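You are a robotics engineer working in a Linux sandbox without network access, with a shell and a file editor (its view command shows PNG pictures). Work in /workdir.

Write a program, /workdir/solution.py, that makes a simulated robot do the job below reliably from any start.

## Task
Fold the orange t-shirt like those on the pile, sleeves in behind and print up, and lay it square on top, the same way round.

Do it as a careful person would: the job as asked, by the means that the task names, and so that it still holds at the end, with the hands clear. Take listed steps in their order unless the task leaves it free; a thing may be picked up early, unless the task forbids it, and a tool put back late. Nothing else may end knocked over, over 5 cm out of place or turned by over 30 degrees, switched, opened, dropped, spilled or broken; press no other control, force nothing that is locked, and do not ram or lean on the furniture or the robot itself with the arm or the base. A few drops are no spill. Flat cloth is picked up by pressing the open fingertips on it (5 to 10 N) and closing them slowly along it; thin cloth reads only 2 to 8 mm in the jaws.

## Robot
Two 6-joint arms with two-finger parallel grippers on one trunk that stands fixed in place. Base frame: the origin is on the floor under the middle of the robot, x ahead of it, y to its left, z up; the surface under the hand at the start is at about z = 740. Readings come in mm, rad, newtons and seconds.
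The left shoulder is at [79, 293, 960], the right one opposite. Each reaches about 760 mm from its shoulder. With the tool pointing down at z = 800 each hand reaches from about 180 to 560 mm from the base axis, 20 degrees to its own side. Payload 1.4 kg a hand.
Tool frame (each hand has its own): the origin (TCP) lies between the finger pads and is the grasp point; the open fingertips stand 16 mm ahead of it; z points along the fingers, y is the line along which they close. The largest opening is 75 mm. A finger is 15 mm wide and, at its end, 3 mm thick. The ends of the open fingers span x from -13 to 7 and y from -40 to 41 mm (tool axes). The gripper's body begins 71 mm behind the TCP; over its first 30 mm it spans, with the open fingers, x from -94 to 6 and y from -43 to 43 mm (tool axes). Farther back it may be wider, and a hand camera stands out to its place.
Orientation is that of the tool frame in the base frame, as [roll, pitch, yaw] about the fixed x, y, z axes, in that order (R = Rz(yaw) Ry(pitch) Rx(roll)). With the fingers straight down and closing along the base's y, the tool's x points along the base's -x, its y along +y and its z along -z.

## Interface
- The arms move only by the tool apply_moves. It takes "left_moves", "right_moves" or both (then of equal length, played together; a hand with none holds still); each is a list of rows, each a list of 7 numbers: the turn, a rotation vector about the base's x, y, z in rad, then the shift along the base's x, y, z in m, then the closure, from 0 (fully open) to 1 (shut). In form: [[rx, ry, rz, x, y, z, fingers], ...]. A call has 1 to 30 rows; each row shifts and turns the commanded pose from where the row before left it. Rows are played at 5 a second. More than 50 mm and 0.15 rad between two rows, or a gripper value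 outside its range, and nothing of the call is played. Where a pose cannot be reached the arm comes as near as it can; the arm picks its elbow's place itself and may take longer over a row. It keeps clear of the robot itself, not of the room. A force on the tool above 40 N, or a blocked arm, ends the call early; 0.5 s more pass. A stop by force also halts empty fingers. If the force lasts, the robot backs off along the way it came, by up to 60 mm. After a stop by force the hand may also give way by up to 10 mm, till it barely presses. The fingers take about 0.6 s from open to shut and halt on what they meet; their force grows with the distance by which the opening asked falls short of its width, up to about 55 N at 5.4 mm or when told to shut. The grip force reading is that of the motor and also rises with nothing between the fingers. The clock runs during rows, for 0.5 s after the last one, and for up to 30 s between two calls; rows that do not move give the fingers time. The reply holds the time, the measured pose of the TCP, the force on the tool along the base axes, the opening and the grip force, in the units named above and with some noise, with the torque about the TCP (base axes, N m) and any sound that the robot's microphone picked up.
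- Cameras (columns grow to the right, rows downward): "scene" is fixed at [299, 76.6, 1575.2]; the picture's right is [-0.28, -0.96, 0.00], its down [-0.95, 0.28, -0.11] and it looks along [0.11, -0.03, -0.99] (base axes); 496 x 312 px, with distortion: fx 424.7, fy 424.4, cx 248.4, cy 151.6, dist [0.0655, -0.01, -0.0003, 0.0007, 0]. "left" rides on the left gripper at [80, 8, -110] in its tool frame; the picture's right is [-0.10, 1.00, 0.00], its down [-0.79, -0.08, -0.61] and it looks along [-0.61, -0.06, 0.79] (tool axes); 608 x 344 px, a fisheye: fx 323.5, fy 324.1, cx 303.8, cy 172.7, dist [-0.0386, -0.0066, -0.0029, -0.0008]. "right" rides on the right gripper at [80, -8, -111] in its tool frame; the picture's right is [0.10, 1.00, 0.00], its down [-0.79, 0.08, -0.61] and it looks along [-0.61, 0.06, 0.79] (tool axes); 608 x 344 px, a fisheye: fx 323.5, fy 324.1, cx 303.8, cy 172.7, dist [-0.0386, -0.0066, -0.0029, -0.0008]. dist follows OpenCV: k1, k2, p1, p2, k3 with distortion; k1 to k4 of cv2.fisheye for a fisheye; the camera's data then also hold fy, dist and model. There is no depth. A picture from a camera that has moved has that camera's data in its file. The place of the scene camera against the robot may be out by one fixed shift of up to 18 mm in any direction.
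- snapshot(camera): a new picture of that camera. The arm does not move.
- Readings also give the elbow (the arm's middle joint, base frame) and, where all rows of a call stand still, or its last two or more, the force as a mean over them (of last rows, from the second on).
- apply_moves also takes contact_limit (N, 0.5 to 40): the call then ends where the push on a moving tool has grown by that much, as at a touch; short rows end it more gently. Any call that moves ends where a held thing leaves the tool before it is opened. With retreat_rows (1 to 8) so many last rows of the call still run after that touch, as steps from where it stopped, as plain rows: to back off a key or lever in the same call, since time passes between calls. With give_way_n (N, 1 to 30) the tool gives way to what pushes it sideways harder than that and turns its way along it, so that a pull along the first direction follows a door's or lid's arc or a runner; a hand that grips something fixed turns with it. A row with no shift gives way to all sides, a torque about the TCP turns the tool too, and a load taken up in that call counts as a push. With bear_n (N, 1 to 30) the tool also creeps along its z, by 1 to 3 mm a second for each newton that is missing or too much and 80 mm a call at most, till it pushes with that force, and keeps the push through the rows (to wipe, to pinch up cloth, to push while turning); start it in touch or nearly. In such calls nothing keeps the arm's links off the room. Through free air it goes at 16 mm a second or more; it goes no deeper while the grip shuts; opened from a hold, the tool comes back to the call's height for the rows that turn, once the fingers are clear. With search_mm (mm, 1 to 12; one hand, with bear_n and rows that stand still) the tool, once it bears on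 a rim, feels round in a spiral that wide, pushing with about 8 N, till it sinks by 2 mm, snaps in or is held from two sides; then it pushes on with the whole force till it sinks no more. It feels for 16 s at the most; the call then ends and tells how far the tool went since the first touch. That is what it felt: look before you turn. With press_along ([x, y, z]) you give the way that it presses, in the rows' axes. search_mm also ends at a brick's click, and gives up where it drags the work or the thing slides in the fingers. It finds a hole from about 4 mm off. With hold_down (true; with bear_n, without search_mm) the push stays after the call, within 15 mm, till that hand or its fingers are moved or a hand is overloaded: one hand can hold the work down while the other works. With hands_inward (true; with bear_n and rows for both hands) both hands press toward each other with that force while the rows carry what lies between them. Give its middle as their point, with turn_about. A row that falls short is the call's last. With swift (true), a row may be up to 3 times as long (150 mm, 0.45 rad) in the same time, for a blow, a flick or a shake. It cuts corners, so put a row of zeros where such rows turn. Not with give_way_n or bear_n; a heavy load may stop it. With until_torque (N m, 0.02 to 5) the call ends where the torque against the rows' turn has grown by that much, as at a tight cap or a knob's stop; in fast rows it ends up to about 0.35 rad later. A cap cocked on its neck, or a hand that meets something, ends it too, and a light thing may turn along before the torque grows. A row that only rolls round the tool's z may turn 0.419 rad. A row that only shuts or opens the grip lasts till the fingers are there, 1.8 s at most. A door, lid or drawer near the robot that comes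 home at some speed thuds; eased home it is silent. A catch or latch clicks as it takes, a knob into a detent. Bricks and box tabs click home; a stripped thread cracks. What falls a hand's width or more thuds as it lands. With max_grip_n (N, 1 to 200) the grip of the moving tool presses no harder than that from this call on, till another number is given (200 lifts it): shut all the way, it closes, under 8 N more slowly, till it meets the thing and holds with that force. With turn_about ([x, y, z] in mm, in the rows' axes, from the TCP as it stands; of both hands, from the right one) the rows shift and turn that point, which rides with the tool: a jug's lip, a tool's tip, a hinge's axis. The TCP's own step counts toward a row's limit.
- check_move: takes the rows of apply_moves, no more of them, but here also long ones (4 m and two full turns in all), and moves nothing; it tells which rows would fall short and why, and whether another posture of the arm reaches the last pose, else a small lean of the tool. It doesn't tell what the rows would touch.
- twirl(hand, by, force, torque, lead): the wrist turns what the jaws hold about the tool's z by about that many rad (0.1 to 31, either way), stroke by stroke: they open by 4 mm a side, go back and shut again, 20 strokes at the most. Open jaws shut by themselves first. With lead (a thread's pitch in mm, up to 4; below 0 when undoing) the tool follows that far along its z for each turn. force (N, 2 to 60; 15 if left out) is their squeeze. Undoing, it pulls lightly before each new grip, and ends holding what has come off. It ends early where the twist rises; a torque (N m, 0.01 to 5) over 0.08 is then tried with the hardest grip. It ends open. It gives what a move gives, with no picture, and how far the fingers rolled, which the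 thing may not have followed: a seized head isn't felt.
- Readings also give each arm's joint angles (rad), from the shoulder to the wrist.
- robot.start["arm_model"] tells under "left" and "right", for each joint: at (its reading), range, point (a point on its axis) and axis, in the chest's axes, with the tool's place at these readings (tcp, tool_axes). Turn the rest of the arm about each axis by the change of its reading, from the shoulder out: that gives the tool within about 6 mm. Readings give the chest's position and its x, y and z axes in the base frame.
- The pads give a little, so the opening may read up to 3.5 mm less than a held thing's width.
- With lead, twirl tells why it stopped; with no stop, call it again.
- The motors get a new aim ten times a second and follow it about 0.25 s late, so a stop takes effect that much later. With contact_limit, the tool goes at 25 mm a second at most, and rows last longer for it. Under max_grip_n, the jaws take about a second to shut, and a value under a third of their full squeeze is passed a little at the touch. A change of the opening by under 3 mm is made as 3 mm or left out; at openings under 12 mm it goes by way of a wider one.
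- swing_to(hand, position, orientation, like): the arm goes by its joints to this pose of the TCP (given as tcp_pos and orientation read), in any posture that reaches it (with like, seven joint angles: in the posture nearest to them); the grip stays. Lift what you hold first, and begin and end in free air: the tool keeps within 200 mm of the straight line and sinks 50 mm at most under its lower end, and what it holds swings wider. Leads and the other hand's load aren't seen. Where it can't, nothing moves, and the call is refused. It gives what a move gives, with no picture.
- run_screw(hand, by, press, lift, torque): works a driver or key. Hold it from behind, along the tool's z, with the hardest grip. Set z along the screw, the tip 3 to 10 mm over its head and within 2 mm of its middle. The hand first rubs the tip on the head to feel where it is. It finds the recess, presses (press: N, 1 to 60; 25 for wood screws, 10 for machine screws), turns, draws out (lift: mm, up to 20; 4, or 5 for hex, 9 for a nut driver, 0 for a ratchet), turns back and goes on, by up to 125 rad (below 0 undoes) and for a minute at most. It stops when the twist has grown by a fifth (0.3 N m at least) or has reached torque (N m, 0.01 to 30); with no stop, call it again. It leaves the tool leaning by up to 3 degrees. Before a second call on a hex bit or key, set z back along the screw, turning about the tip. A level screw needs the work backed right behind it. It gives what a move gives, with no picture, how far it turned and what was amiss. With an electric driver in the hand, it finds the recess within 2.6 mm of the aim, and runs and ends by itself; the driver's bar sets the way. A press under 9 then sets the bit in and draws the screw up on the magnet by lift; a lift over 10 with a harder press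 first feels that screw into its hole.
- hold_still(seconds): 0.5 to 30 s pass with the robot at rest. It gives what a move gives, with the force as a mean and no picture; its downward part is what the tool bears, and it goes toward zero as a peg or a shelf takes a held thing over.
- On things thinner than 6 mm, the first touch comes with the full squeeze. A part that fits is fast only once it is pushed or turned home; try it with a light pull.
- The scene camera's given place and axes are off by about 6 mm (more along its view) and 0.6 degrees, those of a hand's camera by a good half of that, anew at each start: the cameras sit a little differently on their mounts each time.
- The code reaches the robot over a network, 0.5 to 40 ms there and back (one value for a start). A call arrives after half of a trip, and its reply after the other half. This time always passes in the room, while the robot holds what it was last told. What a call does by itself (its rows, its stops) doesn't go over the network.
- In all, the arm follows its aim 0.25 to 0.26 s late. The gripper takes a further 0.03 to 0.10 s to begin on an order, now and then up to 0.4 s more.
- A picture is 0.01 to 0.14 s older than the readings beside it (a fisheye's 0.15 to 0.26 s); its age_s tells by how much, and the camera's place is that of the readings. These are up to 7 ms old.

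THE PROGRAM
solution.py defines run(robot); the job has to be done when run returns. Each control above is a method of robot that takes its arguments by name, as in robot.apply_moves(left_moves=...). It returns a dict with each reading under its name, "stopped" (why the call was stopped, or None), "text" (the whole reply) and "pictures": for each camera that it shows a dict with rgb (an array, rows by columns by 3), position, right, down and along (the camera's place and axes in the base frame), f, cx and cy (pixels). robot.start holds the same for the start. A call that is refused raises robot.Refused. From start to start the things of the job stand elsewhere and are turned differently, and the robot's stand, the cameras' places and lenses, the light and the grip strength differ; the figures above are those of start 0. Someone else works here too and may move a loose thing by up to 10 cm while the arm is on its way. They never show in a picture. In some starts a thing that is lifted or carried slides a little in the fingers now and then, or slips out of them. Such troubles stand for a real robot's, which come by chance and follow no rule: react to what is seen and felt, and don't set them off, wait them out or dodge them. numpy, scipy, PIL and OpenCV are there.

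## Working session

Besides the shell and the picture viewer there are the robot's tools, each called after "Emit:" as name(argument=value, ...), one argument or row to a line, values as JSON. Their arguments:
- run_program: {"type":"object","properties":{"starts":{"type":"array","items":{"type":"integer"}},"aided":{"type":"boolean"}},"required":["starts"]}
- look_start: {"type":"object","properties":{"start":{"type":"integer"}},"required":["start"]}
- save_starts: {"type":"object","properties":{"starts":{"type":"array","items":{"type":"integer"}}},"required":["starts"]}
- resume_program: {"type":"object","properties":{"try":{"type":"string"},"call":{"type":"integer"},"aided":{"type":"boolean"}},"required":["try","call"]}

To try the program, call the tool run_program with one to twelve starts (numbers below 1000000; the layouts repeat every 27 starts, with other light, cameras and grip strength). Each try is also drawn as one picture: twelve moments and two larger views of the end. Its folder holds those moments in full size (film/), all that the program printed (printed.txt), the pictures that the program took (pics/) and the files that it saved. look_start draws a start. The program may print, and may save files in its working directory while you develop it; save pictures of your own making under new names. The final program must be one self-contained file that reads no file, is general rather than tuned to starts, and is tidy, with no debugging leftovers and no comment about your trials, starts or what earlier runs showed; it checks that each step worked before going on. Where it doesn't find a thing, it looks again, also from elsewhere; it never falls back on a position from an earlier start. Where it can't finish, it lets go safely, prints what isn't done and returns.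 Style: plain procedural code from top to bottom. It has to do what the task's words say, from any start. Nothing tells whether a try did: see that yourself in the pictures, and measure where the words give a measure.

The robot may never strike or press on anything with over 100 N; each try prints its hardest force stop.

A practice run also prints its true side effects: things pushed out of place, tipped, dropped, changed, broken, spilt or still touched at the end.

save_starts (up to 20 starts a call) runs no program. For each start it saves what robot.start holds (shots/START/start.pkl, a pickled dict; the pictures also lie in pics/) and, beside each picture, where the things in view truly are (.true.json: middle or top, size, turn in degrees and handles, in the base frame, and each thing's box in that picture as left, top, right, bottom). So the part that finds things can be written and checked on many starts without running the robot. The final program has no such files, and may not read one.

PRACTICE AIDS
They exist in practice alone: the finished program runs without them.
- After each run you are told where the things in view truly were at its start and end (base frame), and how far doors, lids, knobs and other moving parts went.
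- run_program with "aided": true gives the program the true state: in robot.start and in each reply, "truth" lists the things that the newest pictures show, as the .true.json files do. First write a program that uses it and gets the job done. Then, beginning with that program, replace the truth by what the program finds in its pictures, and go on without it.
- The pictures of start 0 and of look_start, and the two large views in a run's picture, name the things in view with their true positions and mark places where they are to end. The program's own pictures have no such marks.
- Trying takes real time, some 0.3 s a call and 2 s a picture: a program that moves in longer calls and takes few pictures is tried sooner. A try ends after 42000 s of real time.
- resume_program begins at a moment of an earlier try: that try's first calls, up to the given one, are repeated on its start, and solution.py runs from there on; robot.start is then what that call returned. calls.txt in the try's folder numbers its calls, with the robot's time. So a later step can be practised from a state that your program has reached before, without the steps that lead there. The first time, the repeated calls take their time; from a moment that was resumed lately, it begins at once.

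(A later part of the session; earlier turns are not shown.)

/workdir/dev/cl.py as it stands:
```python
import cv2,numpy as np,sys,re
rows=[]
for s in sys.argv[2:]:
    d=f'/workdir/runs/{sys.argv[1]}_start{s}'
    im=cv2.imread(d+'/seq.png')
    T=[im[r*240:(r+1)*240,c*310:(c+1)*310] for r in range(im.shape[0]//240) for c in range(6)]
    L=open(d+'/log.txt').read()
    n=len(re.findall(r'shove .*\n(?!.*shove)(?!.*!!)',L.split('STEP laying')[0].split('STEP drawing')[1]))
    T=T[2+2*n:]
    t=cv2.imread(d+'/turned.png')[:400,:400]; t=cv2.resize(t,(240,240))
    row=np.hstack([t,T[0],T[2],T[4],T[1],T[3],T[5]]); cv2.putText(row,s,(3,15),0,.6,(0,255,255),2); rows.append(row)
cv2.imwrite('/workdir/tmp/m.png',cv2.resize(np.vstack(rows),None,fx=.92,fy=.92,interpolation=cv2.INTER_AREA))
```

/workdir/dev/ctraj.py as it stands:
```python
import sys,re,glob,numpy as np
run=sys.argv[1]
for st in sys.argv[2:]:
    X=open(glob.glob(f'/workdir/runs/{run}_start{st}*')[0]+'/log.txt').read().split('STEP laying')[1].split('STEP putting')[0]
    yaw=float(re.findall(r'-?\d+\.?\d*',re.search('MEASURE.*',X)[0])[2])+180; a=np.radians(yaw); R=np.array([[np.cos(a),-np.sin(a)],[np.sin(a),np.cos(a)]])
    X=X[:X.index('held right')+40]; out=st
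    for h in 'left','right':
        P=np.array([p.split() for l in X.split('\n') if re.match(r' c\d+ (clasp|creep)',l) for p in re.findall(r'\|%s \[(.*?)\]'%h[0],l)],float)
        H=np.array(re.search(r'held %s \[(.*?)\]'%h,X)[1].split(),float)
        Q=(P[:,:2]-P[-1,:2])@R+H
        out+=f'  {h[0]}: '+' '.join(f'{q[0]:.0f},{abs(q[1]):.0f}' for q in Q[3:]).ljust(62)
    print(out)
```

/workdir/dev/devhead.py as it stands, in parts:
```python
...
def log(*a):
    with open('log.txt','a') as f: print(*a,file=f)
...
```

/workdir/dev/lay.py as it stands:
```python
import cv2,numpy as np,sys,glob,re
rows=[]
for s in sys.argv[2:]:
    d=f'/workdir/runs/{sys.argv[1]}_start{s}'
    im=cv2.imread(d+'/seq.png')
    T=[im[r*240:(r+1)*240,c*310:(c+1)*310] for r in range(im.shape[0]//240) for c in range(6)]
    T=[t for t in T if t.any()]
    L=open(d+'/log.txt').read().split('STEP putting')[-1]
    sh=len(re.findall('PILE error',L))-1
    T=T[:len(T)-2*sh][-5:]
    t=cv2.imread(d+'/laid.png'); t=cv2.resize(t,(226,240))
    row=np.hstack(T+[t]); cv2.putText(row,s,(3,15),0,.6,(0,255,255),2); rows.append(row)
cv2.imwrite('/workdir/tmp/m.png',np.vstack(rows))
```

View /workdir/tmp/m.png

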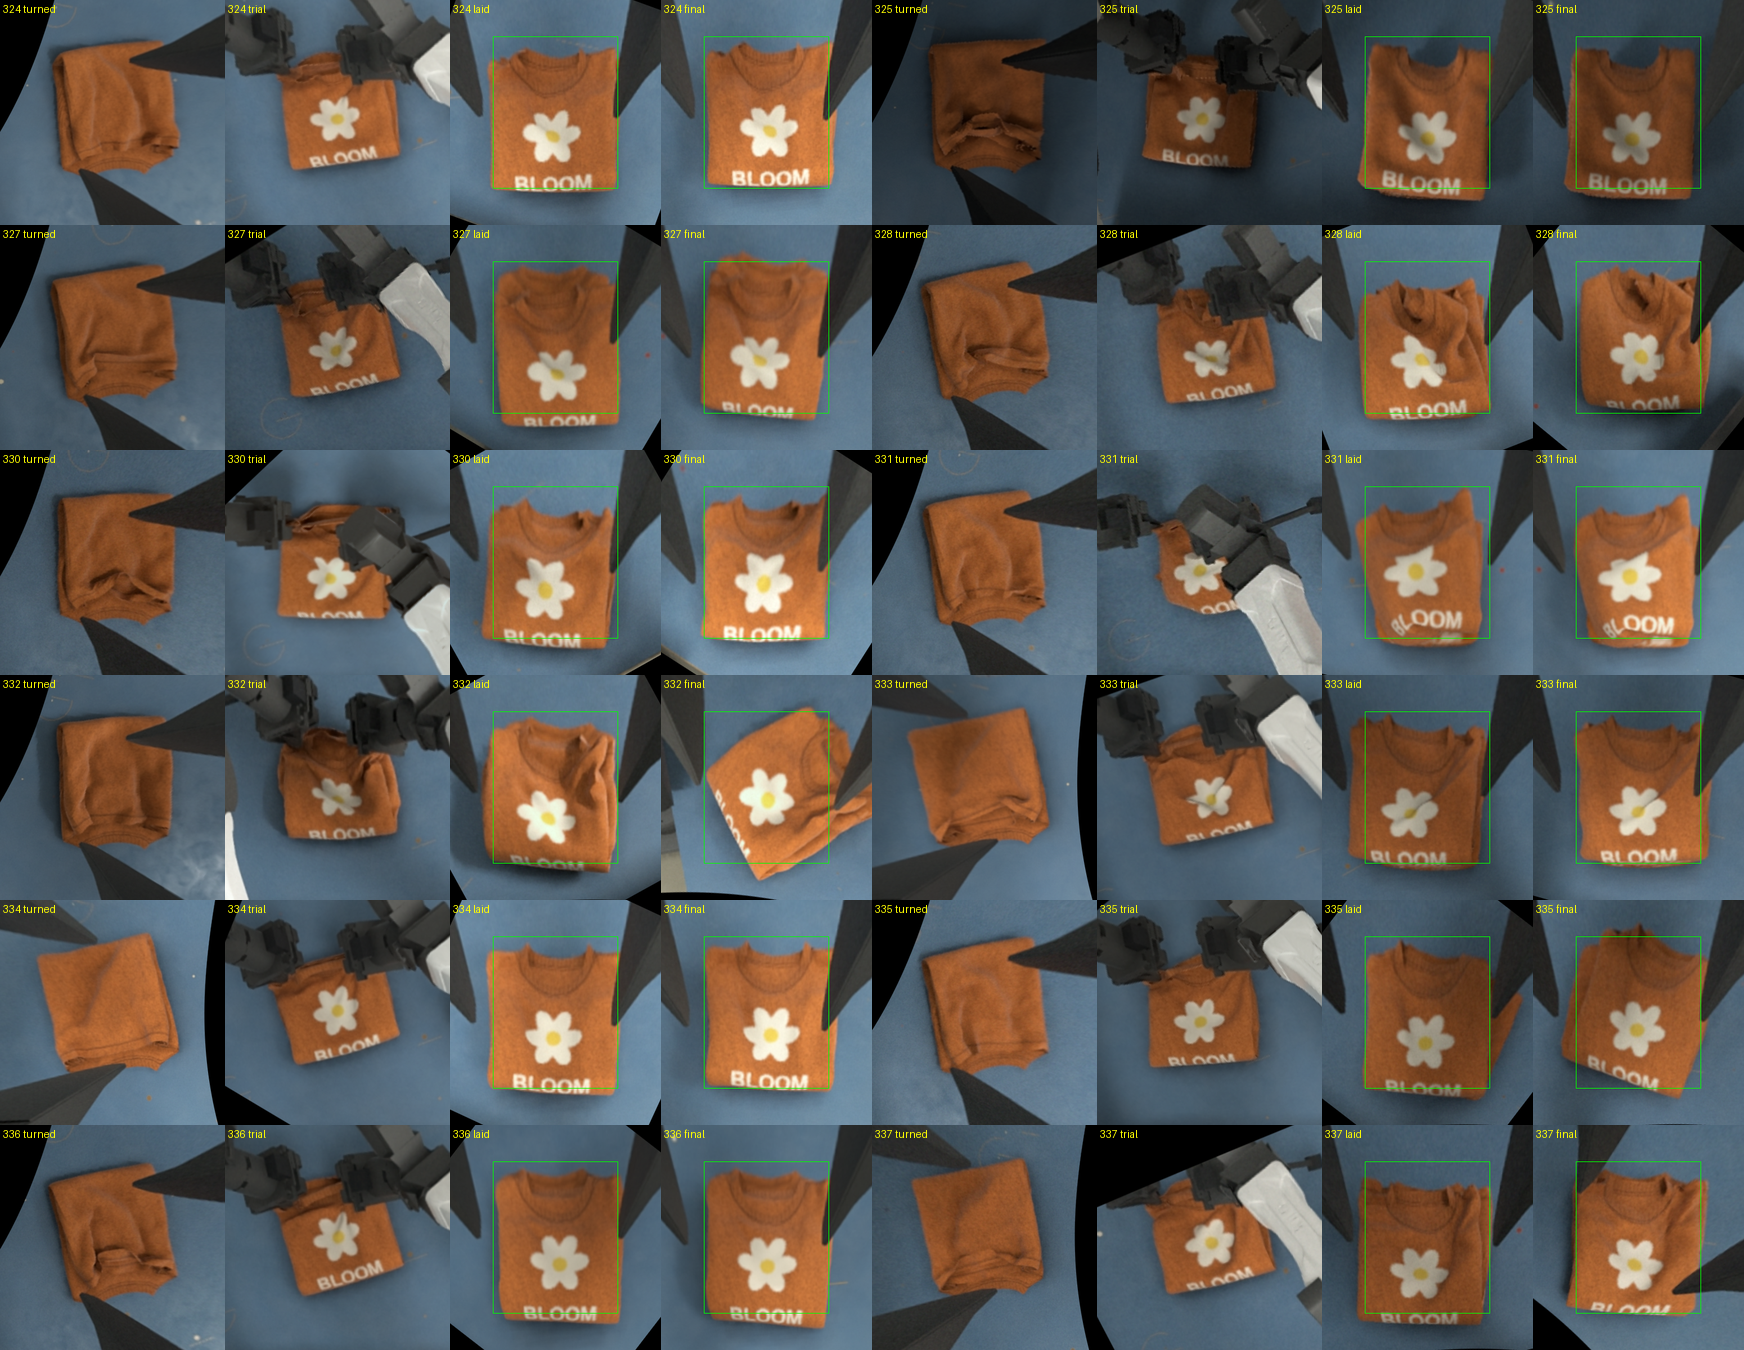

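```bash
cd /workdir/dev; S="324 325 327 328 330 331 332 333 334 335 336 337"; cat > layq.py <<'EOF'
import sys,re,ast,glob,numpy as np
np.set_printoptions(precision=0,suppress=True,linewidth=200)
run=sys.argv[1]
for st in sys.argv[2:]:
    X=open(glob.glob(f'/workdir/runs/{run}_start{st}*')[0]+'/log.txt').read()
    if 'STEP laying' not in X: continue
    pre,post=X.split('STEP laying',1); post=post.split('STEP putting')[0]
    fits=re.findall(r'\npile \[(.*?)\] ([\d.]+)',pre.split('shove')[-1]); m=np.array(max(fits,key=lambda f:float(f[1]))[0].split(),float)
    a=np.radians(m[2]); R=np.array([[np.cos(a),-np.sin(a)],[np.sin(a),np.cos(a)]]); w=lambda p:((np.array(p)[...,:2]-m[:2])@R).round().astype(int).tolist()
    tops=[ast.literal_eval(l[4:]) for l in post.split('\n') if l.startswith('TOP')]
    T=[ast.literal_eval(l) for l in post.split('\n') if l.startswith('{')]
    s=f"{st} {re.search('LAYOUT.*',X)[0][7:]} yaw {m[2]:.0f} top "+' '.join('-' if t is None else str((np.array(w(t['centre']))-[114,0]).tolist())+('' if t['centre'][2]>760 else 'B') for t in tops)
    s+=' '+re.search(r'seen frame (\[.*?\] \S+)',post)[1]
    h=T[1]; low=min(h['corners'],key=lambda c:c[2]); s+=f" hang low {w(low)} z{low[2]:.0f}"
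    f=T[-1]; c=sorted(w(f['corners'])); s+=f" | fold {c[0][0]},{c[1][0]} far {c[2][0]},{c[3][0]} neck {w(f['neck'])} hem {[x[0] for x in w(f['own_corners'][:2])]} sides {sorted(x[1] for x in c)} top {f['top_z']:.0f}"
    print(s)
    if 'TRIAL' in post:
        t=ast.literal_eval(re.search(r'TRIAL (.*)',post)[1]); mm=np.array(re.findall(r'-?\d+\.?\d*',re.findall('MEASURE.*',post)[-1]),float)
        a=np.radians(mm[2]); R2=np.array([[np.cos(a),-np.sin(a)],[np.sin(a),np.cos(a)]]); w2=lambda p:((np.array(p)[...,:2]-mm[:2])@R2).round().astype(int).tolist()
        if t: print('      trial',mm[3:],sorted(w2(t['corners'])),'neck',w2(t['neck']),'pinch',[re.findall(r'\[(.*?)\]',l)[-1] for l in re.findall('pinch (?:left|right).*',post)])
EOF
python3 layq.py 040 $S; python3 layq.py 039 297 298 300 301 303 304 305 306 307 308 309 310; python3 lay.py 040 327 332 335 336 324 333
```

```text
324 0 yaw 20 top [8, -1] [9, -1] [9. 0.] -0.9 hang low [-70, -93] z834 | fold 4,5 far 195,198 neck [210, 3] hem [199, 193] sides [-104, -95, 93, 96] top 824
      trial [196. 195.] [[3, 96], [5, -94], [168, 98], [172, -102]] neck [160, 1] pinch ['162.  77.', '159. -62.']
325 1 yaw 13 top [1, 1] [1, 1] [1. 2.] -0.6 hang low [-66, 98] z823 | fold -10,14 far 190,203 neck [203, -10] hem [195, 174] sides [-95, -86, 83, 102] top 817
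      trial [227. 188.] [[1, -95], [5, 94], [163, 93], [175, -90]] neck [143, -4] pinch ['156.  53.', '153. -64.']
327 3 yaw 31 top [1, 3] [27, 4] [27.  3.] 0.3 hang low [-66, -89] z827 | fold -7,-6 far 177,187 neck [184, 11] hem [177, 177] sides [-100, -88, 89, 94] top 825
      trial [187. 183.] [[-8, 96], [-6, -93], [156, 96], [184, -83]] neck [150, 3] pinch ['151.  62.', '162. -54.']
328 4 yaw -21 top [2, -3] [2, -3] [1. 0.] -1.7 hang low [-9, 80] z850 | fold -3,6 far 181,200 neck [155, 31] hem [173, 192] sides [-99, -69, 91, 93] top 834
      trial [185. 193.] [[-1, 93], [2, -99], [164, 86], [172, -86]] neck [131, 17] pinch ['165.  62.', '164. -32.']
330 6 yaw -29 top [3, 3] [3, 3] [3. 5.] -0.7 hang low [-78, 96] z819 | fold -12,5 far 189,206 neck [194, 2] hem [200, 188] sides [-85, -73, 86, 116] top 826
      trial [193. 192.] [[-9, 106], [-4, -83], [162, 94], [186, -81]] neck [157, -1] pinch ['162.  71.', '166. -58.']
331 7 yaw 13 top [5, 3] [5, 3] [5. 6.] -1.2 hang low [-39, -94] z835 | fold 3,18 far 192,211 neck [211, 22] hem [88, 204] sides [-78, -64, 52, 110] top 841
      trial [245. 194.] [[26, 89], [27, -89], [157, 115], [195, -63]] neck [167, 19] pinch ['157.  90.', '176. -31.']
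332 8 yaw -29 top [7, -5] [28, -2] [28.  8.] -5.1 hang low [-74, -95] z835 | fold -5,19 far 186,208 neck [197, -5] hem [193, 169] sides [-92, -87, 84, 102] top 827
      trial [228. 197.] [[2, -101], [4, 89], [162, 91], [164, -94]] neck [158, -6] pinch ['158.  58.', '149. -50.']
333 9 yaw -9 top [8, -5] [8, -5] [ 8. -3.] -0.7 hang low [-54, 109] z821 | fold 9,33 far 210,228 neck [214, 4] hem [221, 203] sides [-93, -71, 100, 125] top 825
      trial [201. 202.] [[12, 105], [13, -97], [174, 102], [183, -101]] neck [161, -2] pinch ['159.  72.', '163. -55.']
334 10 yaw 25 top [2, 3] [13, 3] [13. 12.] -4.8 hang low [-55, 96] z828 | fold -6,5 far 194,201 neck [206, -4] hem [196, 187] sides [-98, -88, 102, 104] top 824
      trial [218. 198.] [[4, -93], [4, 97], [154, 107], [160, -98]] neck [131, -2] pinch ['145.  69.', '141. -69.']
335 11 yaw 38 top [9, 4] [21, 0] [22. 21.] -10.5 hang low [-49, 90] z832 | fold -4,10 far 188,209 neck [201, 0] hem [206, 175] sides [-90, -87, 83, 104] top 821
      trial [213. 184.] [[1, 102], [5, -88], [156, 100], [181, -83]] neck [152, 3] pinch ['147.  66.', '166. -64.']
336 12 yaw 38 top [2, 4] [29, 4] [28.  3.] 0.3 hang low [-82, -91] z826 | fold -6,9 far 184,193 neck [203, -3] hem [185, 175] sides [-102, -102, 87, 90] top 822
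      trial [225. 186.] [[1, -94], [2, 95], [162, 91], [169, -94]] neck [144, -3] pinch ['157.  62.', '154. -60.']
337 13 yaw -13 top [14, -2] [14, -2] [13. -1.] -0.8 hang low [-54, 98] z814 | fold 1,7 far 201,212 neck [203, 7] hem [208, 194] sides [-98, -85, 96, 105] top 823
      trial [194. 195.] [[3, 92], [6, -98], [168, -108], [169, 91]] neck [147, -3] pinch ['152.  64.', '148. -51.']
297 0 38 yaw 17 top [10, -1] [10, -1] [10.  2.] -1.2 hang low [6, -107] z838 | fold 10,20 far 209,223 neck [218, 12] hem [204, 208] sides [-103, -83, 84, 85] top 821
298 1 12 yaw 10 top [11, -2] [11, -2] [11.  2.] -1.9 hang low [7, -108] z840 | fold 1,20 far 210,217 neck [220, -1] hem [202, 191] sides [-98, -90, 93, 110] top 813
300 3 38 yaw 26 top [8, -1] [8, -1] [8. 1.] -0.9 hang low [0, 70] z838 | fold 24,24 far 212,219 neck [229, -12] hem [209, 212] sides [-120, -108, 80, 82] top 817
301 4 12 yaw -23 top [7, -5] [7, -5] [ 7. -3.] -1.2 hang low [-16, -111] z850 | fold 4,30 far 189,226 neck [222, -14] hem [217, 198] sides [-109, -83, 75, 106] top 820
303 6 12 yaw -29 top [-5, -2] [-4, -3] [-5. -1.] -0.7 hang low [-39, -107] z837 | fold -5,5 far 197,203 neck [208, 12] hem [196, 187] sides [-80, -74, 103, 112] top 814
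304 7 12 yaw 17 top [4, 4] [4, 4] [3. 5.] -0.4 hang low [-50, 88] z827 | fold 3,14 far 216,224 neck [225, 9] hem [202, 184] sides [-81, -79, 98, 106] top 816
305 8 38 yaw -29 top [4, -2] [4, -2] [ 4. -1.] -0.6 hang low [85, -55] z783 | fold 9,26 far 207,212 neck [224, 8] hem [97, 183] sides [-107, -95, 89, 106] top 831
306 9 38 yaw -6 top [10, -2] [10, -2] [10.  2.] -1.7 hang low [31, -104] z847 | fold 4,30 far 212,214 neck [162, 1] hem [194, 211] sides [-110, -97, 66, 92] top 852
307 10 38 yaw 23 top [4, 0] [4, 0] [4. 2.] -1.0 hang low [-5, 75] z837 | fold 12,23 far 209,213 neck [212, -6] hem [210, 200] sides [-100, -96, 90, 94] top 822
308 11 12 yaw 39 top [6, 3] [6, 3] [5. 5.] -0.8 hang low [-10, 65] z849 | fold 4,15 far 196,223 neck [209, -25] hem [213, 189] sides [-120, -106, 64, 82] top 817
309 12 12 yaw 38 top [9, 0] [9, 0] [9. 1.] -0.7 hang low [-31, -106] z840 | fold 0,31 far 188,229 neck [223, -30] hem [215, 188] sides [-113, -86, 62, 100] top 824
310 13 38 yaw -13 top [17, 1] [40, 4] [40.  0.] 2.2 hang low [7, -121] z871 | fold 13,39 far 211,240 neck [149, -93] hem [205, 226] sides [-118, -94, 41, 105] top 830
```

View /workdir/tmp/m.png

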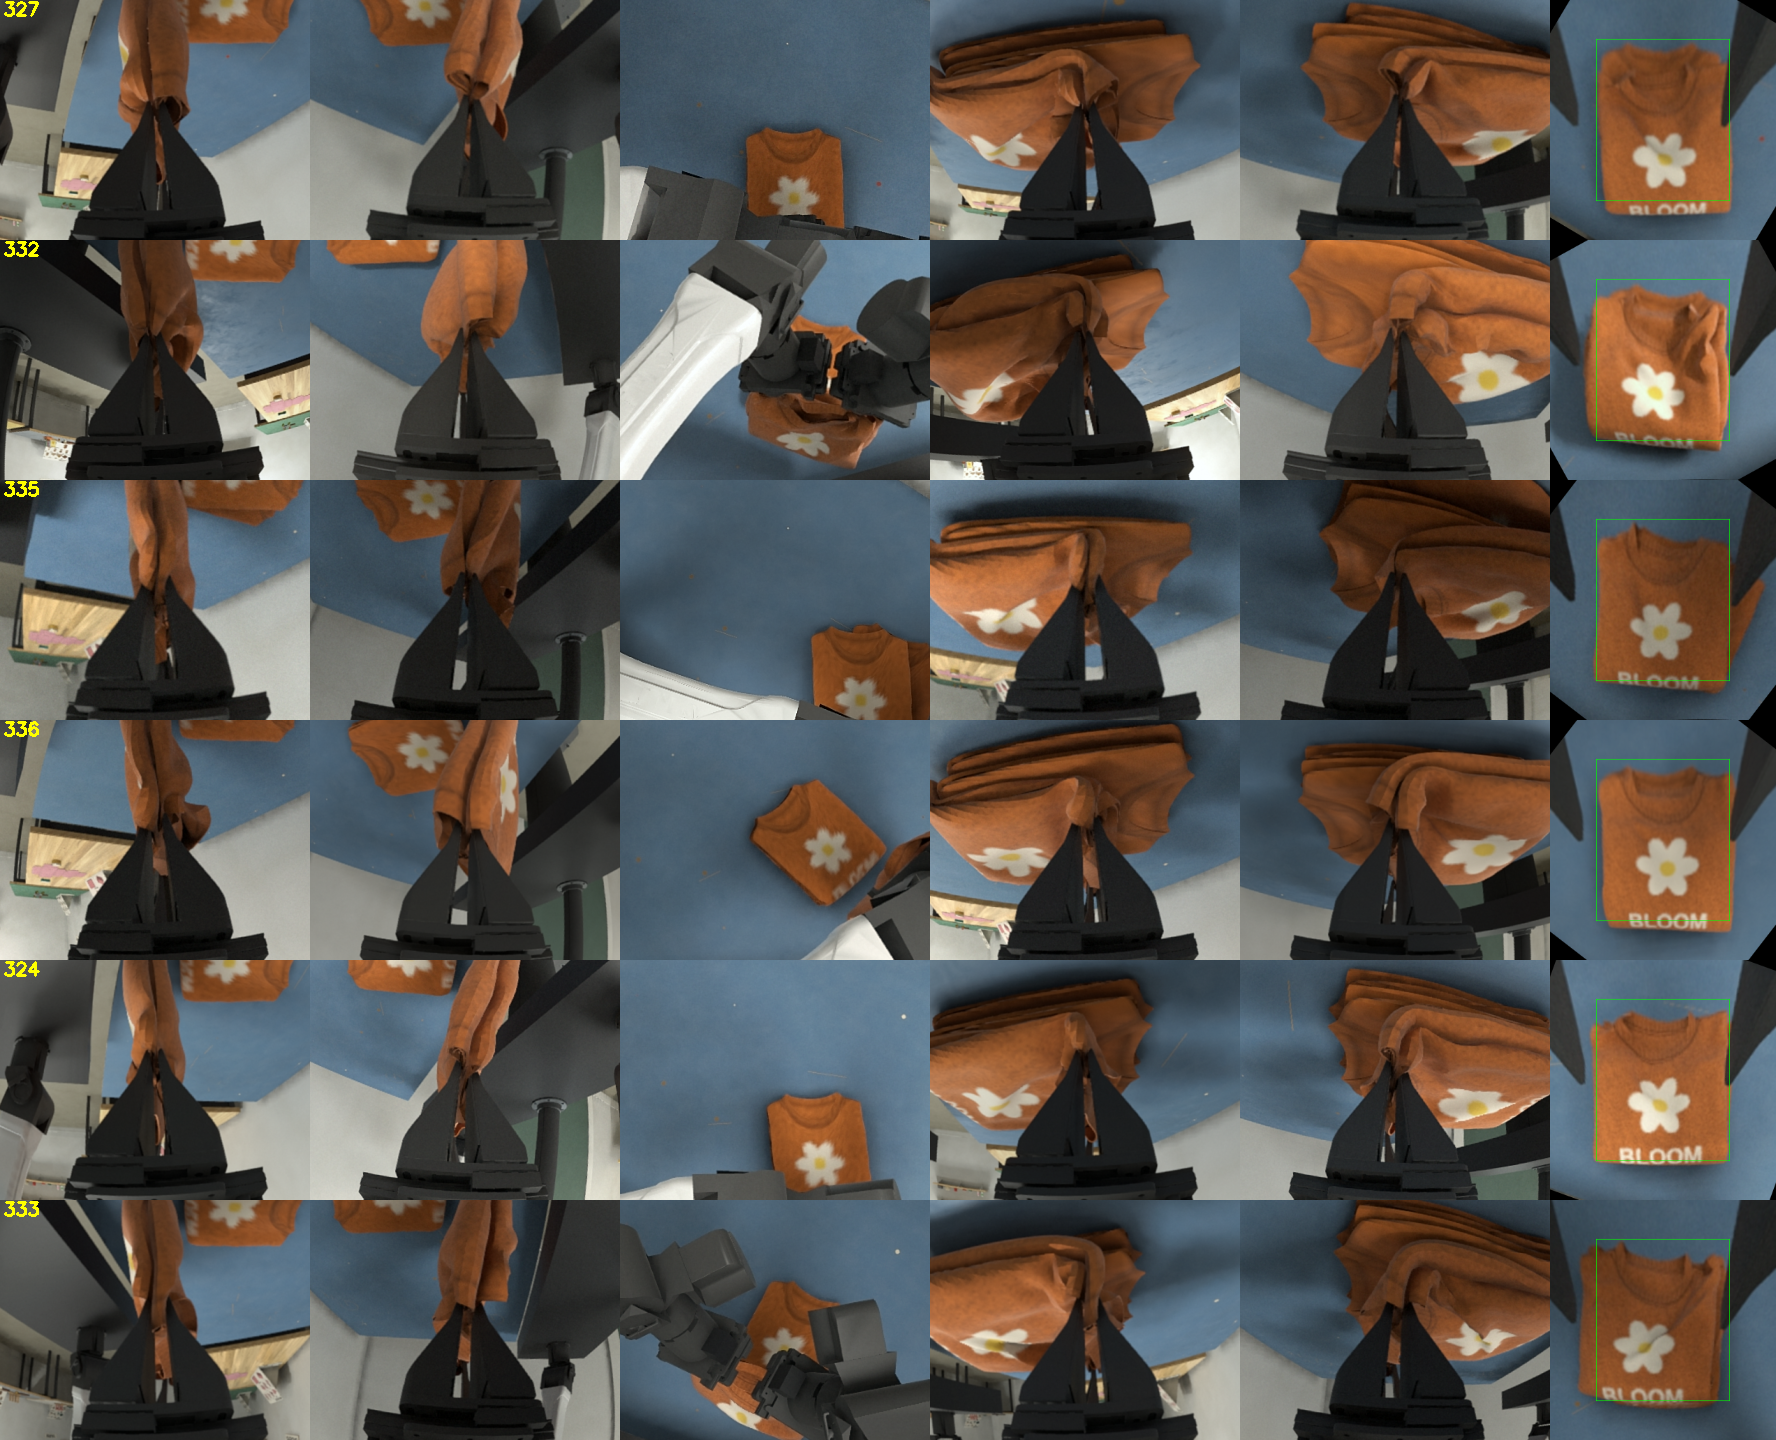

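```bash
cd /workdir/dev; python3 ctraj.py 040 324 325 327 328 330 331 332 333 334 335 336 337; python3 cl.py 040 325 327 328 331 332 335
```

```text
324  l: -9,20 5,21 22,22 35,26 48,29 56,30                              r: -4,22 6,30 18,34 31,36 45,33 57,24                            
325  l: -10,19 5,20 20,22 35,26 50,32 55,30                             r: -7,23 -0,30 11,37 25,36 39,35 50,33 62,18                     
327  l: -8,19 3,22 14,24 28,27 42,29 50,33 66,30                        r: -11,20 5,33 18,34 33,32 48,32 53,25                           
328  l: -10,20 5,23 20,26 35,29 48,33 58,30                             r: -7,22 11,33 27,34 42,33 53,30 52,28                           
330  l: -9,18 5,18 21,20 35,24 51,33 59,31                              r: -8,21 3,36 13,41 26,40 40,37 52,31 62,20                      
331  l: -13,21 6,24 18,26 35,29 48,30 55,29                             r: -10,19 3,32 17,34 33,32 47,31 54,25                           
332  l: -8,19 6,19 18,19 34,23 46,24 55,26 57,39                        r: -8,21 2,31 14,32 26,36 38,36 48,33 48,32 56,20                
333  l: -9,21 5,23 19,26 33,28 48,31 57,30                              r: -10,21 4,31 18,35 32,35 44,33 52,32 59,25                     
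334  l: -7,20 7,24 21,27 38,32 50,32 56,30                              r: -8,22 6,30 18,35 33,35 46,34 53,29                            
335  l: -8,19 7,22 21,25 34,28 50,31 60,30                              r: -10,20 0,27 12,32 26,33 40,34 52,32 59,21                     
336  l: -9,21 6,23 21,26 35,30 50,32 60,30                              r: -10,22 5,34 19,36 34,34 49,32 54,28                           
337  l: -9,22 8,25 20,26 35,28 50,30 61,31                              r: -10,18 3,29 16,33 30,34 44,32 50,35 57,25                     
```

View /workdir/tmp/m.png

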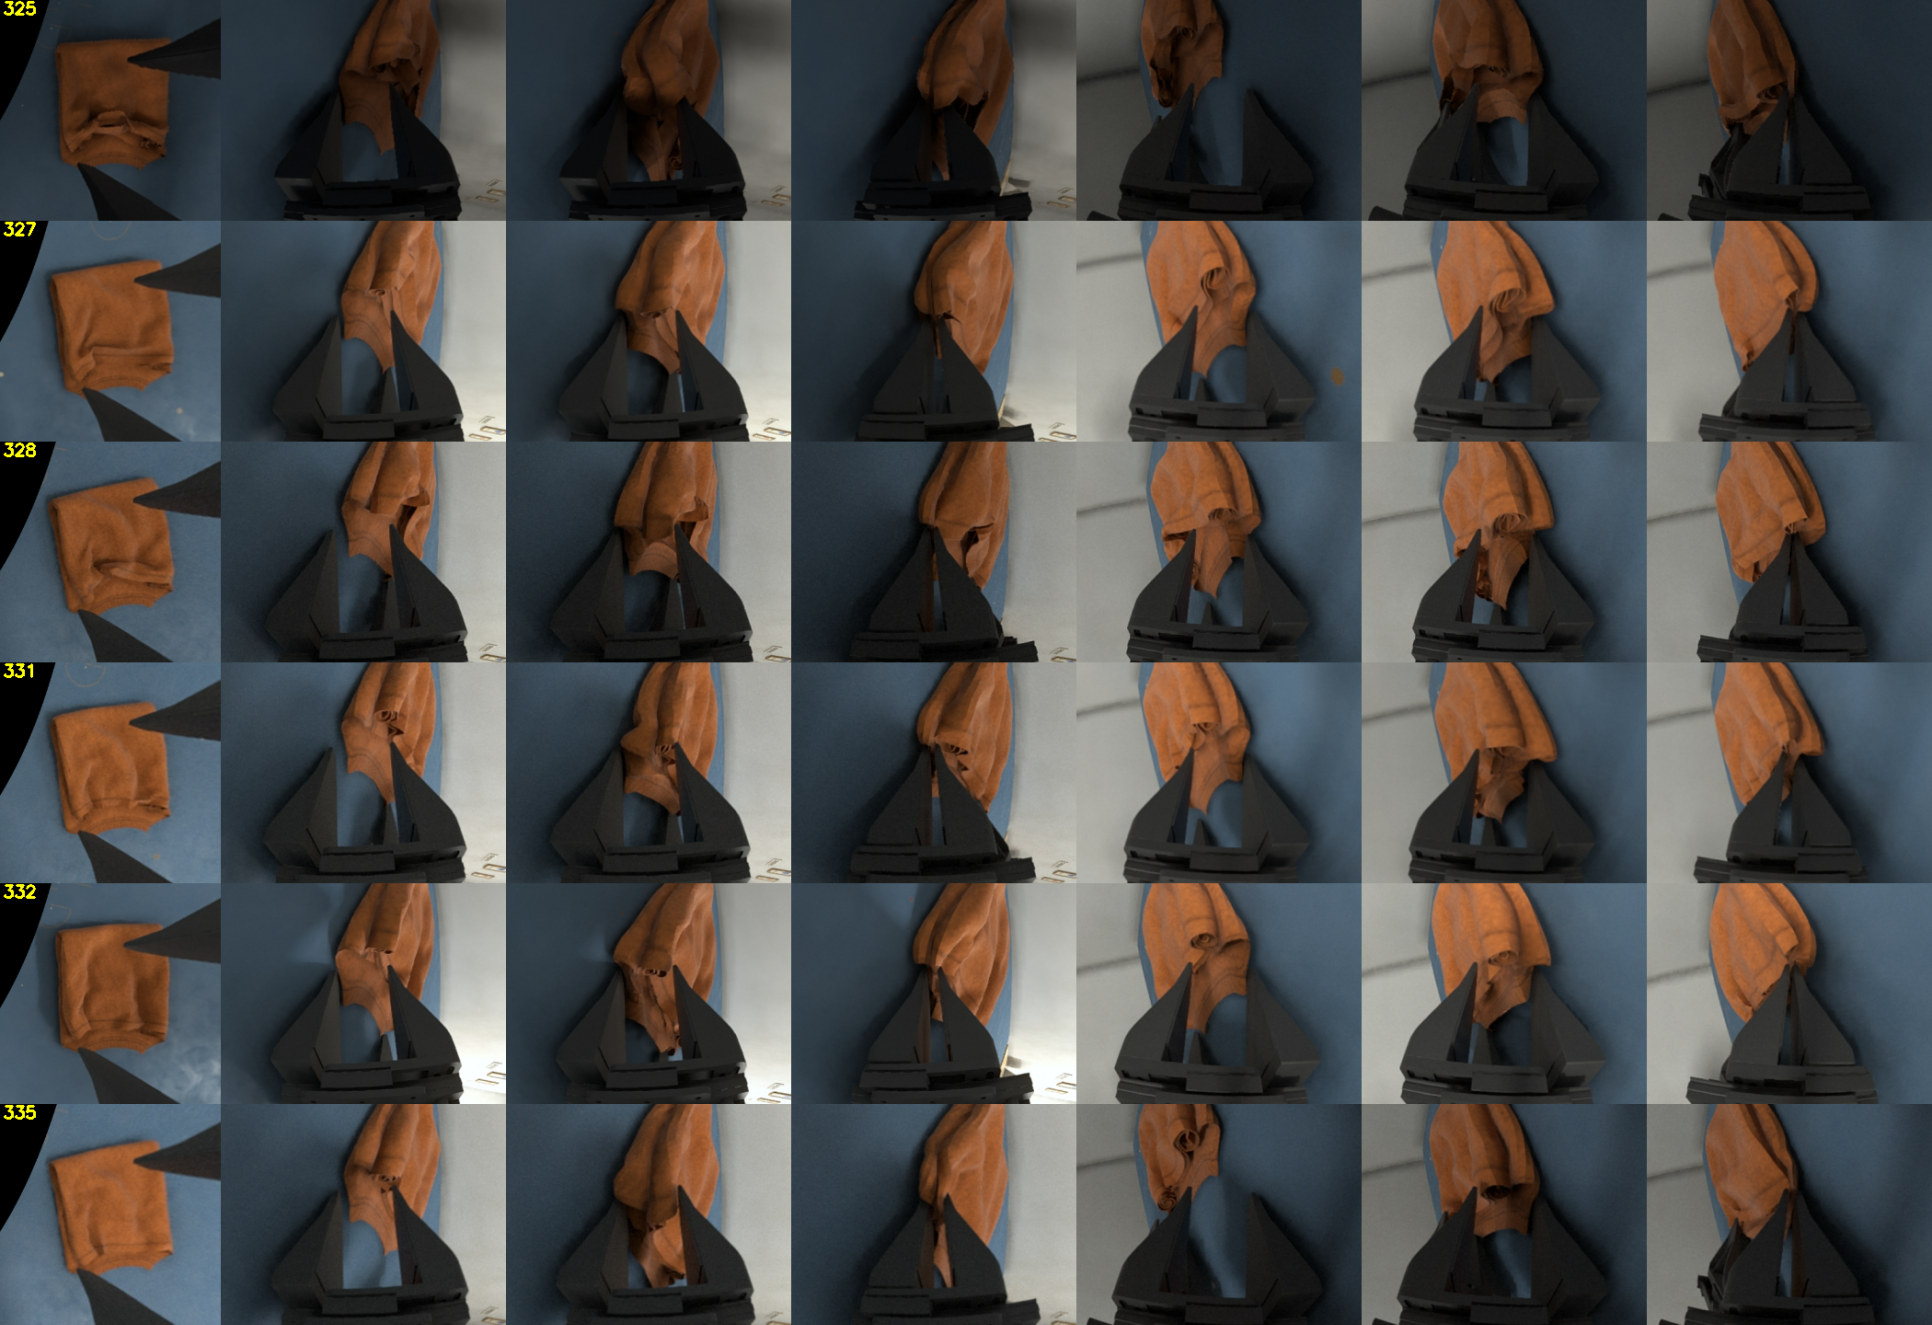

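```bash
cd /workdir/dev; cat > hemgrip.py <<'EOF'
import sys,re,ast,glob,numpy as np
np.set_printoptions(precision=0,suppress=True,linewidth=200)
rows=[]
for D in sorted(sum((glob.glob(f'/workdir/runs/{r}_start*') for r in sys.argv[1:]),[])):
    X=open(D+'/log.txt').read()
    if 'STEP laying' not in X: continue
    X=X.split('STEP laying')[1].split('STEP putting')[0]
    if 'held right' not in X: continue
    T=[ast.literal_eval(l) for l in X.split('\n') if l.startswith('{')]
    m=np.array(re.findall(r'-?\d+\.?\d*',re.search('MEASURE.*',X)[0]),float)
    a=np.radians(m[2]); R=np.array([[np.cos(a),-np.sin(a)],[np.sin(a),np.cos(a)]]); w=lambda p:((np.array(p)[...,:2]-m[:2])@R)
    Y=X[:X.index('held right')+40]; out=w(T[0]['corners']); out=out[np.argsort(out[:,0])]; far=out[2:][np.argsort(out[2:,1])]
    Tf=T[-1]; cf=np.array(Tf['corners'])[:,:2]; nf=np.array(Tf['neck'])[:2]; cf=cf[np.argsort(-np.linalg.norm(cf-nf,axis=1))]; f0=cf[:2].mean(0); u=(cf[0]-cf[1])[::-1]*[1,-1]; u/=np.linalg.norm(u); u*=np.sign(u@(nf-f0))
    for k,h in enumerate(('left','right')):
        P=np.array([p.split() for l in Y.split('\n') if re.match(r' c\d+ (clasp|creep)',l) for p in re.findall(r'\|%s \[(.*?)\]'%h[0],l)],float)
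        H=re.findall(r'held %s \[(.*?)\] (\S+)'%h,X); tip=w(P[-1]); hem=w(T[0]['own_corners'][:2])[k]
        rows.append((hem[0]-tip[0],f"{D[-12:]} {h[0]} past hem {hem[0]-tip[0]:3.0f} past corner {far[k,0]-tip[0]:3.0f} seen {H[0][0]} hem lat {abs(hem[1])-abs(tip[1]):3.0f} op {[float(x[1]) for x in H]} neck {w(T[0]['neck'])[0]:.0f}->{(nf-f0)@u:.0f} hem {hem[0]:.0f}->{(np.array(Tf['own_corners'][1-k])[:2]-f0)@u:.0f}/{(np.array(Tf['own_corners'][k])[:2]-f0)@u:.0f} top {Tf['top_z']:.0f}"))
for r in sorted(rows): print(r[1])
EOF
python3 hemgrip.py 039 040
```

```text
040_start335 r past hem -25 past corner  -0 seen 59. 21. hem lat  -9 op [4.7] neck 213->198 hem 182->198/176 top 821
040_start325 r past hem -17 past corner  14 seen 62. 18. hem lat -11 op [3.2, 4.3] neck 223->202 hem 185->185/177 top 817
039_start304 r past hem -11 past corner  46 seen 62. 23. hem lat   7 op [3.4, 4.0] neck 228->216 hem 163->189/180 top 816
039_start297 r past hem   1 past corner  38 seen 55. 23. hem lat   7 op [3.6] neck 218->204 hem 173->192/190 top 821
039_start298 r past hem   4 past corner  49 seen 60. 25. hem lat   9 op [5.3] neck 226->209 hem 175->186/187 top 813
039_start309 r past hem   7 past corner  45 seen 62. 25. hem lat   5 op [7.4] neck 223->210 hem 173->190/187 top 824
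040_start331 l past hem   8 past corner  42 seen  55. -29. hem lat  -5 op [4.2] neck 222->203 hem 179->187/81 top 841
039_start305 r past hem   8 past corner  61 seen 67. 23. hem lat  12 op [4.4, 4.4, 4.4] neck 225->207 hem 165->76/162 top 831
040_start332 r past hem  11 past corner  43 seen 56. 20. hem lat  12 op [2.7, 6.5] neck 223->191 hem 182->177/172 top 827
039_start300 l past hem  11 past corner  44 seen  57. -14. hem lat -21 op [7.8] neck 223->205 hem 183->188/185 top 817
039_start298 l past hem  12 past corner  46 seen  56. -16. hem lat -11 op [7.1] neck 226->209 hem 179->187/186 top 813
040_start336 r past hem  12 past corner  46 seen 54. 28. hem lat  10 op [8.1] neck 224->201 hem 178->179/179 top 822
040_start337 r past hem  13 past corner  39 seen 57. 25. hem lat  22 op [7.2] neck 203->198 hem 174->201/192 top 823
039_start300 r past hem  13 past corner  46 seen 59. 26. hem lat  14 op [6.5] neck 223->205 hem 178->185/188 top 817
040_start334 r past hem  14 past corner  39 seen 53. 29. hem lat   2 op [8.4] neck 212->207 hem 180->192/192 top 824
039_start307 r past hem  14 past corner  44 seen 62. 27. hem lat   0 op [7.3] neck 210->195 hem 174->188/186 top 822
040_start324 r past hem  16 past corner  45 seen 57. 24. hem lat   6 op [5.6] neck 219->206 hem 177->195/188 top 824
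040_start331 r past hem  16 past corner  48 seen 54. 25. hem lat  11 op [6.7] neck 222->203 hem 182->81/187 top 841
039_start301 l past hem  17 past corner  52 seen  60. -17. hem lat -23 op [8.0] neck 229->207 hem 186->192/192 top 820
039_start305 l past hem  17 past corner  45 seen  52. -13. hem lat -33 op [0.0, 2.6, 3.1] neck 225->207 hem 186->162/76 top 831
039_start301 r past hem  17 past corner  53 seen 61. 22. hem lat  12 op [7.1] neck 229->207 hem 182->192/192 top 820
039_start310 r past hem  18 past corner  25 seen 51. 33. hem lat   3 op [6.8] neck 199->170 hem 182->19/163 top 830
040_start333 r past hem  19 past corner  41 seen 59. 25. hem lat   5 op [7.2] neck 203->195 hem 174->191/193 top 825
039_start310 l past hem  20 past corner  29 seen  49. -19. hem lat -12 op [4.3] neck 199->170 hem 176->163/19 top 830
039_start303 r past hem  21 past corner  54 seen 56. 26. hem lat  -6 op [8.8] neck 231->208 hem 190->193/192 top 814
040_start328 l past hem  22 past corner  50 seen  58. -30. hem lat -16 op [2.9, 5.5, 5.5] neck 220->155 hem 185->188/174 top 834
039_start297 l past hem  22 past corner  45 seen  66. -17. hem lat -27 op [6.2] neck 218->204 hem 185->190/192 top 821
039_start307 l past hem  22 past corner  45 seen  61. -17. hem lat -13 op [6.3] neck 210->195 hem 172->186/188 top 822
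040_start324 l past hem  22 past corner  45 seen  56. -30. hem lat -15 op [7.9] neck 219->206 hem 183->188/195 top 824
039_start309 l past hem  22 past corner  53 seen  60. -17. hem lat -22 op [8.6] neck 223->210 hem 183->187/190 top 824
039_start304 l past hem  23 past corner  57 seen  62. -19. hem lat -17 op [4.3, 4.3] neck 228->216 hem 185->180/189 top 816
040_start336 l past hem  23 past corner  55 seen  60. -30. hem lat -11 op [8.6] neck 224->201 hem 184->179/179 top 822
040_start327 r past hem  24 past corner  52 seen 53. 25. hem lat  14 op [4.4] neck 228->190 hem 189->183/184 top 825
039_start308 r past hem  24 past corner  53 seen 64. 27. hem lat  14 op [5.9, 5.9] neck 214->200 hem 175->202/184 top 817
040_start325 l past hem  25 past corner  55 seen  55. -30. hem lat   6 op [8.7, 8.7] neck 223->202 hem 185->177/185 top 817
040_start332 l past hem  25 past corner  54 seen  57. -39. hem lat   5 op [8.0, 8.0] neck 223->191 hem 188->172/177 top 827
040_start328 r past hem  29 past corner  55 seen 52. 28. hem lat  20 op [2.4, 3.4, 4.3] neck 220->155 hem 186->174/188 top 834
039_start306 r past hem  29 past corner  44 seen 62. 25. hem lat  -6 op [7.3] neck 207->147 hem 187->188/186 top 852
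040_start334 l past hem  29 past corner  48 seen  56. -30. hem lat   6 op [7.2] neck 212->207 hem 177->192/192 top 824
039_start306 l past hem  31 past corner  45 seen  61. -18. hem lat -16 op [5.0] neck 207->147 hem 176->186/188 top 852
040_start330 r past hem  31 past corner  58 seen 62. 20. hem lat  -7 op [6.5] neck 228->198 hem 192->198/199 top 826
040_start335 l past hem  35 past corner  54 seen  60. -30. hem lat  -4 op [7.8] neck 213->198 hem 187->176/198 top 821
040_start333 l past hem  36 past corner  46 seen  57. -30. hem lat  -1 op [8.6] neck 203->195 hem 181->193/191 top 825
040_start337 l past hem  36 past corner  48 seen  61. -31. hem lat   3 op [7.2] neck 203->198 hem 183->192/201 top 823
040_start327 l past hem  37 past corner  61 seen  66. -30. hem lat  -2 op [4.6] neck 228->190 hem 194->184/183 top 825
039_start303 l past hem  40 past corner  72 seen  61. -17. hem lat  -3 op [7.5] neck 231->208 hem 193->192/193 top 814
039_start308 l past hem  44 past corner  48 seen  56. -13. hem lat -33 op [1.9, 5.0] neck 214->200 hem 196->184/202 top 817
040_start330 l past hem  48 past corner  68 seen  59. -31. hem lat   7 op [8.3] neck 228->198 hem 198->199/198 top 826
```

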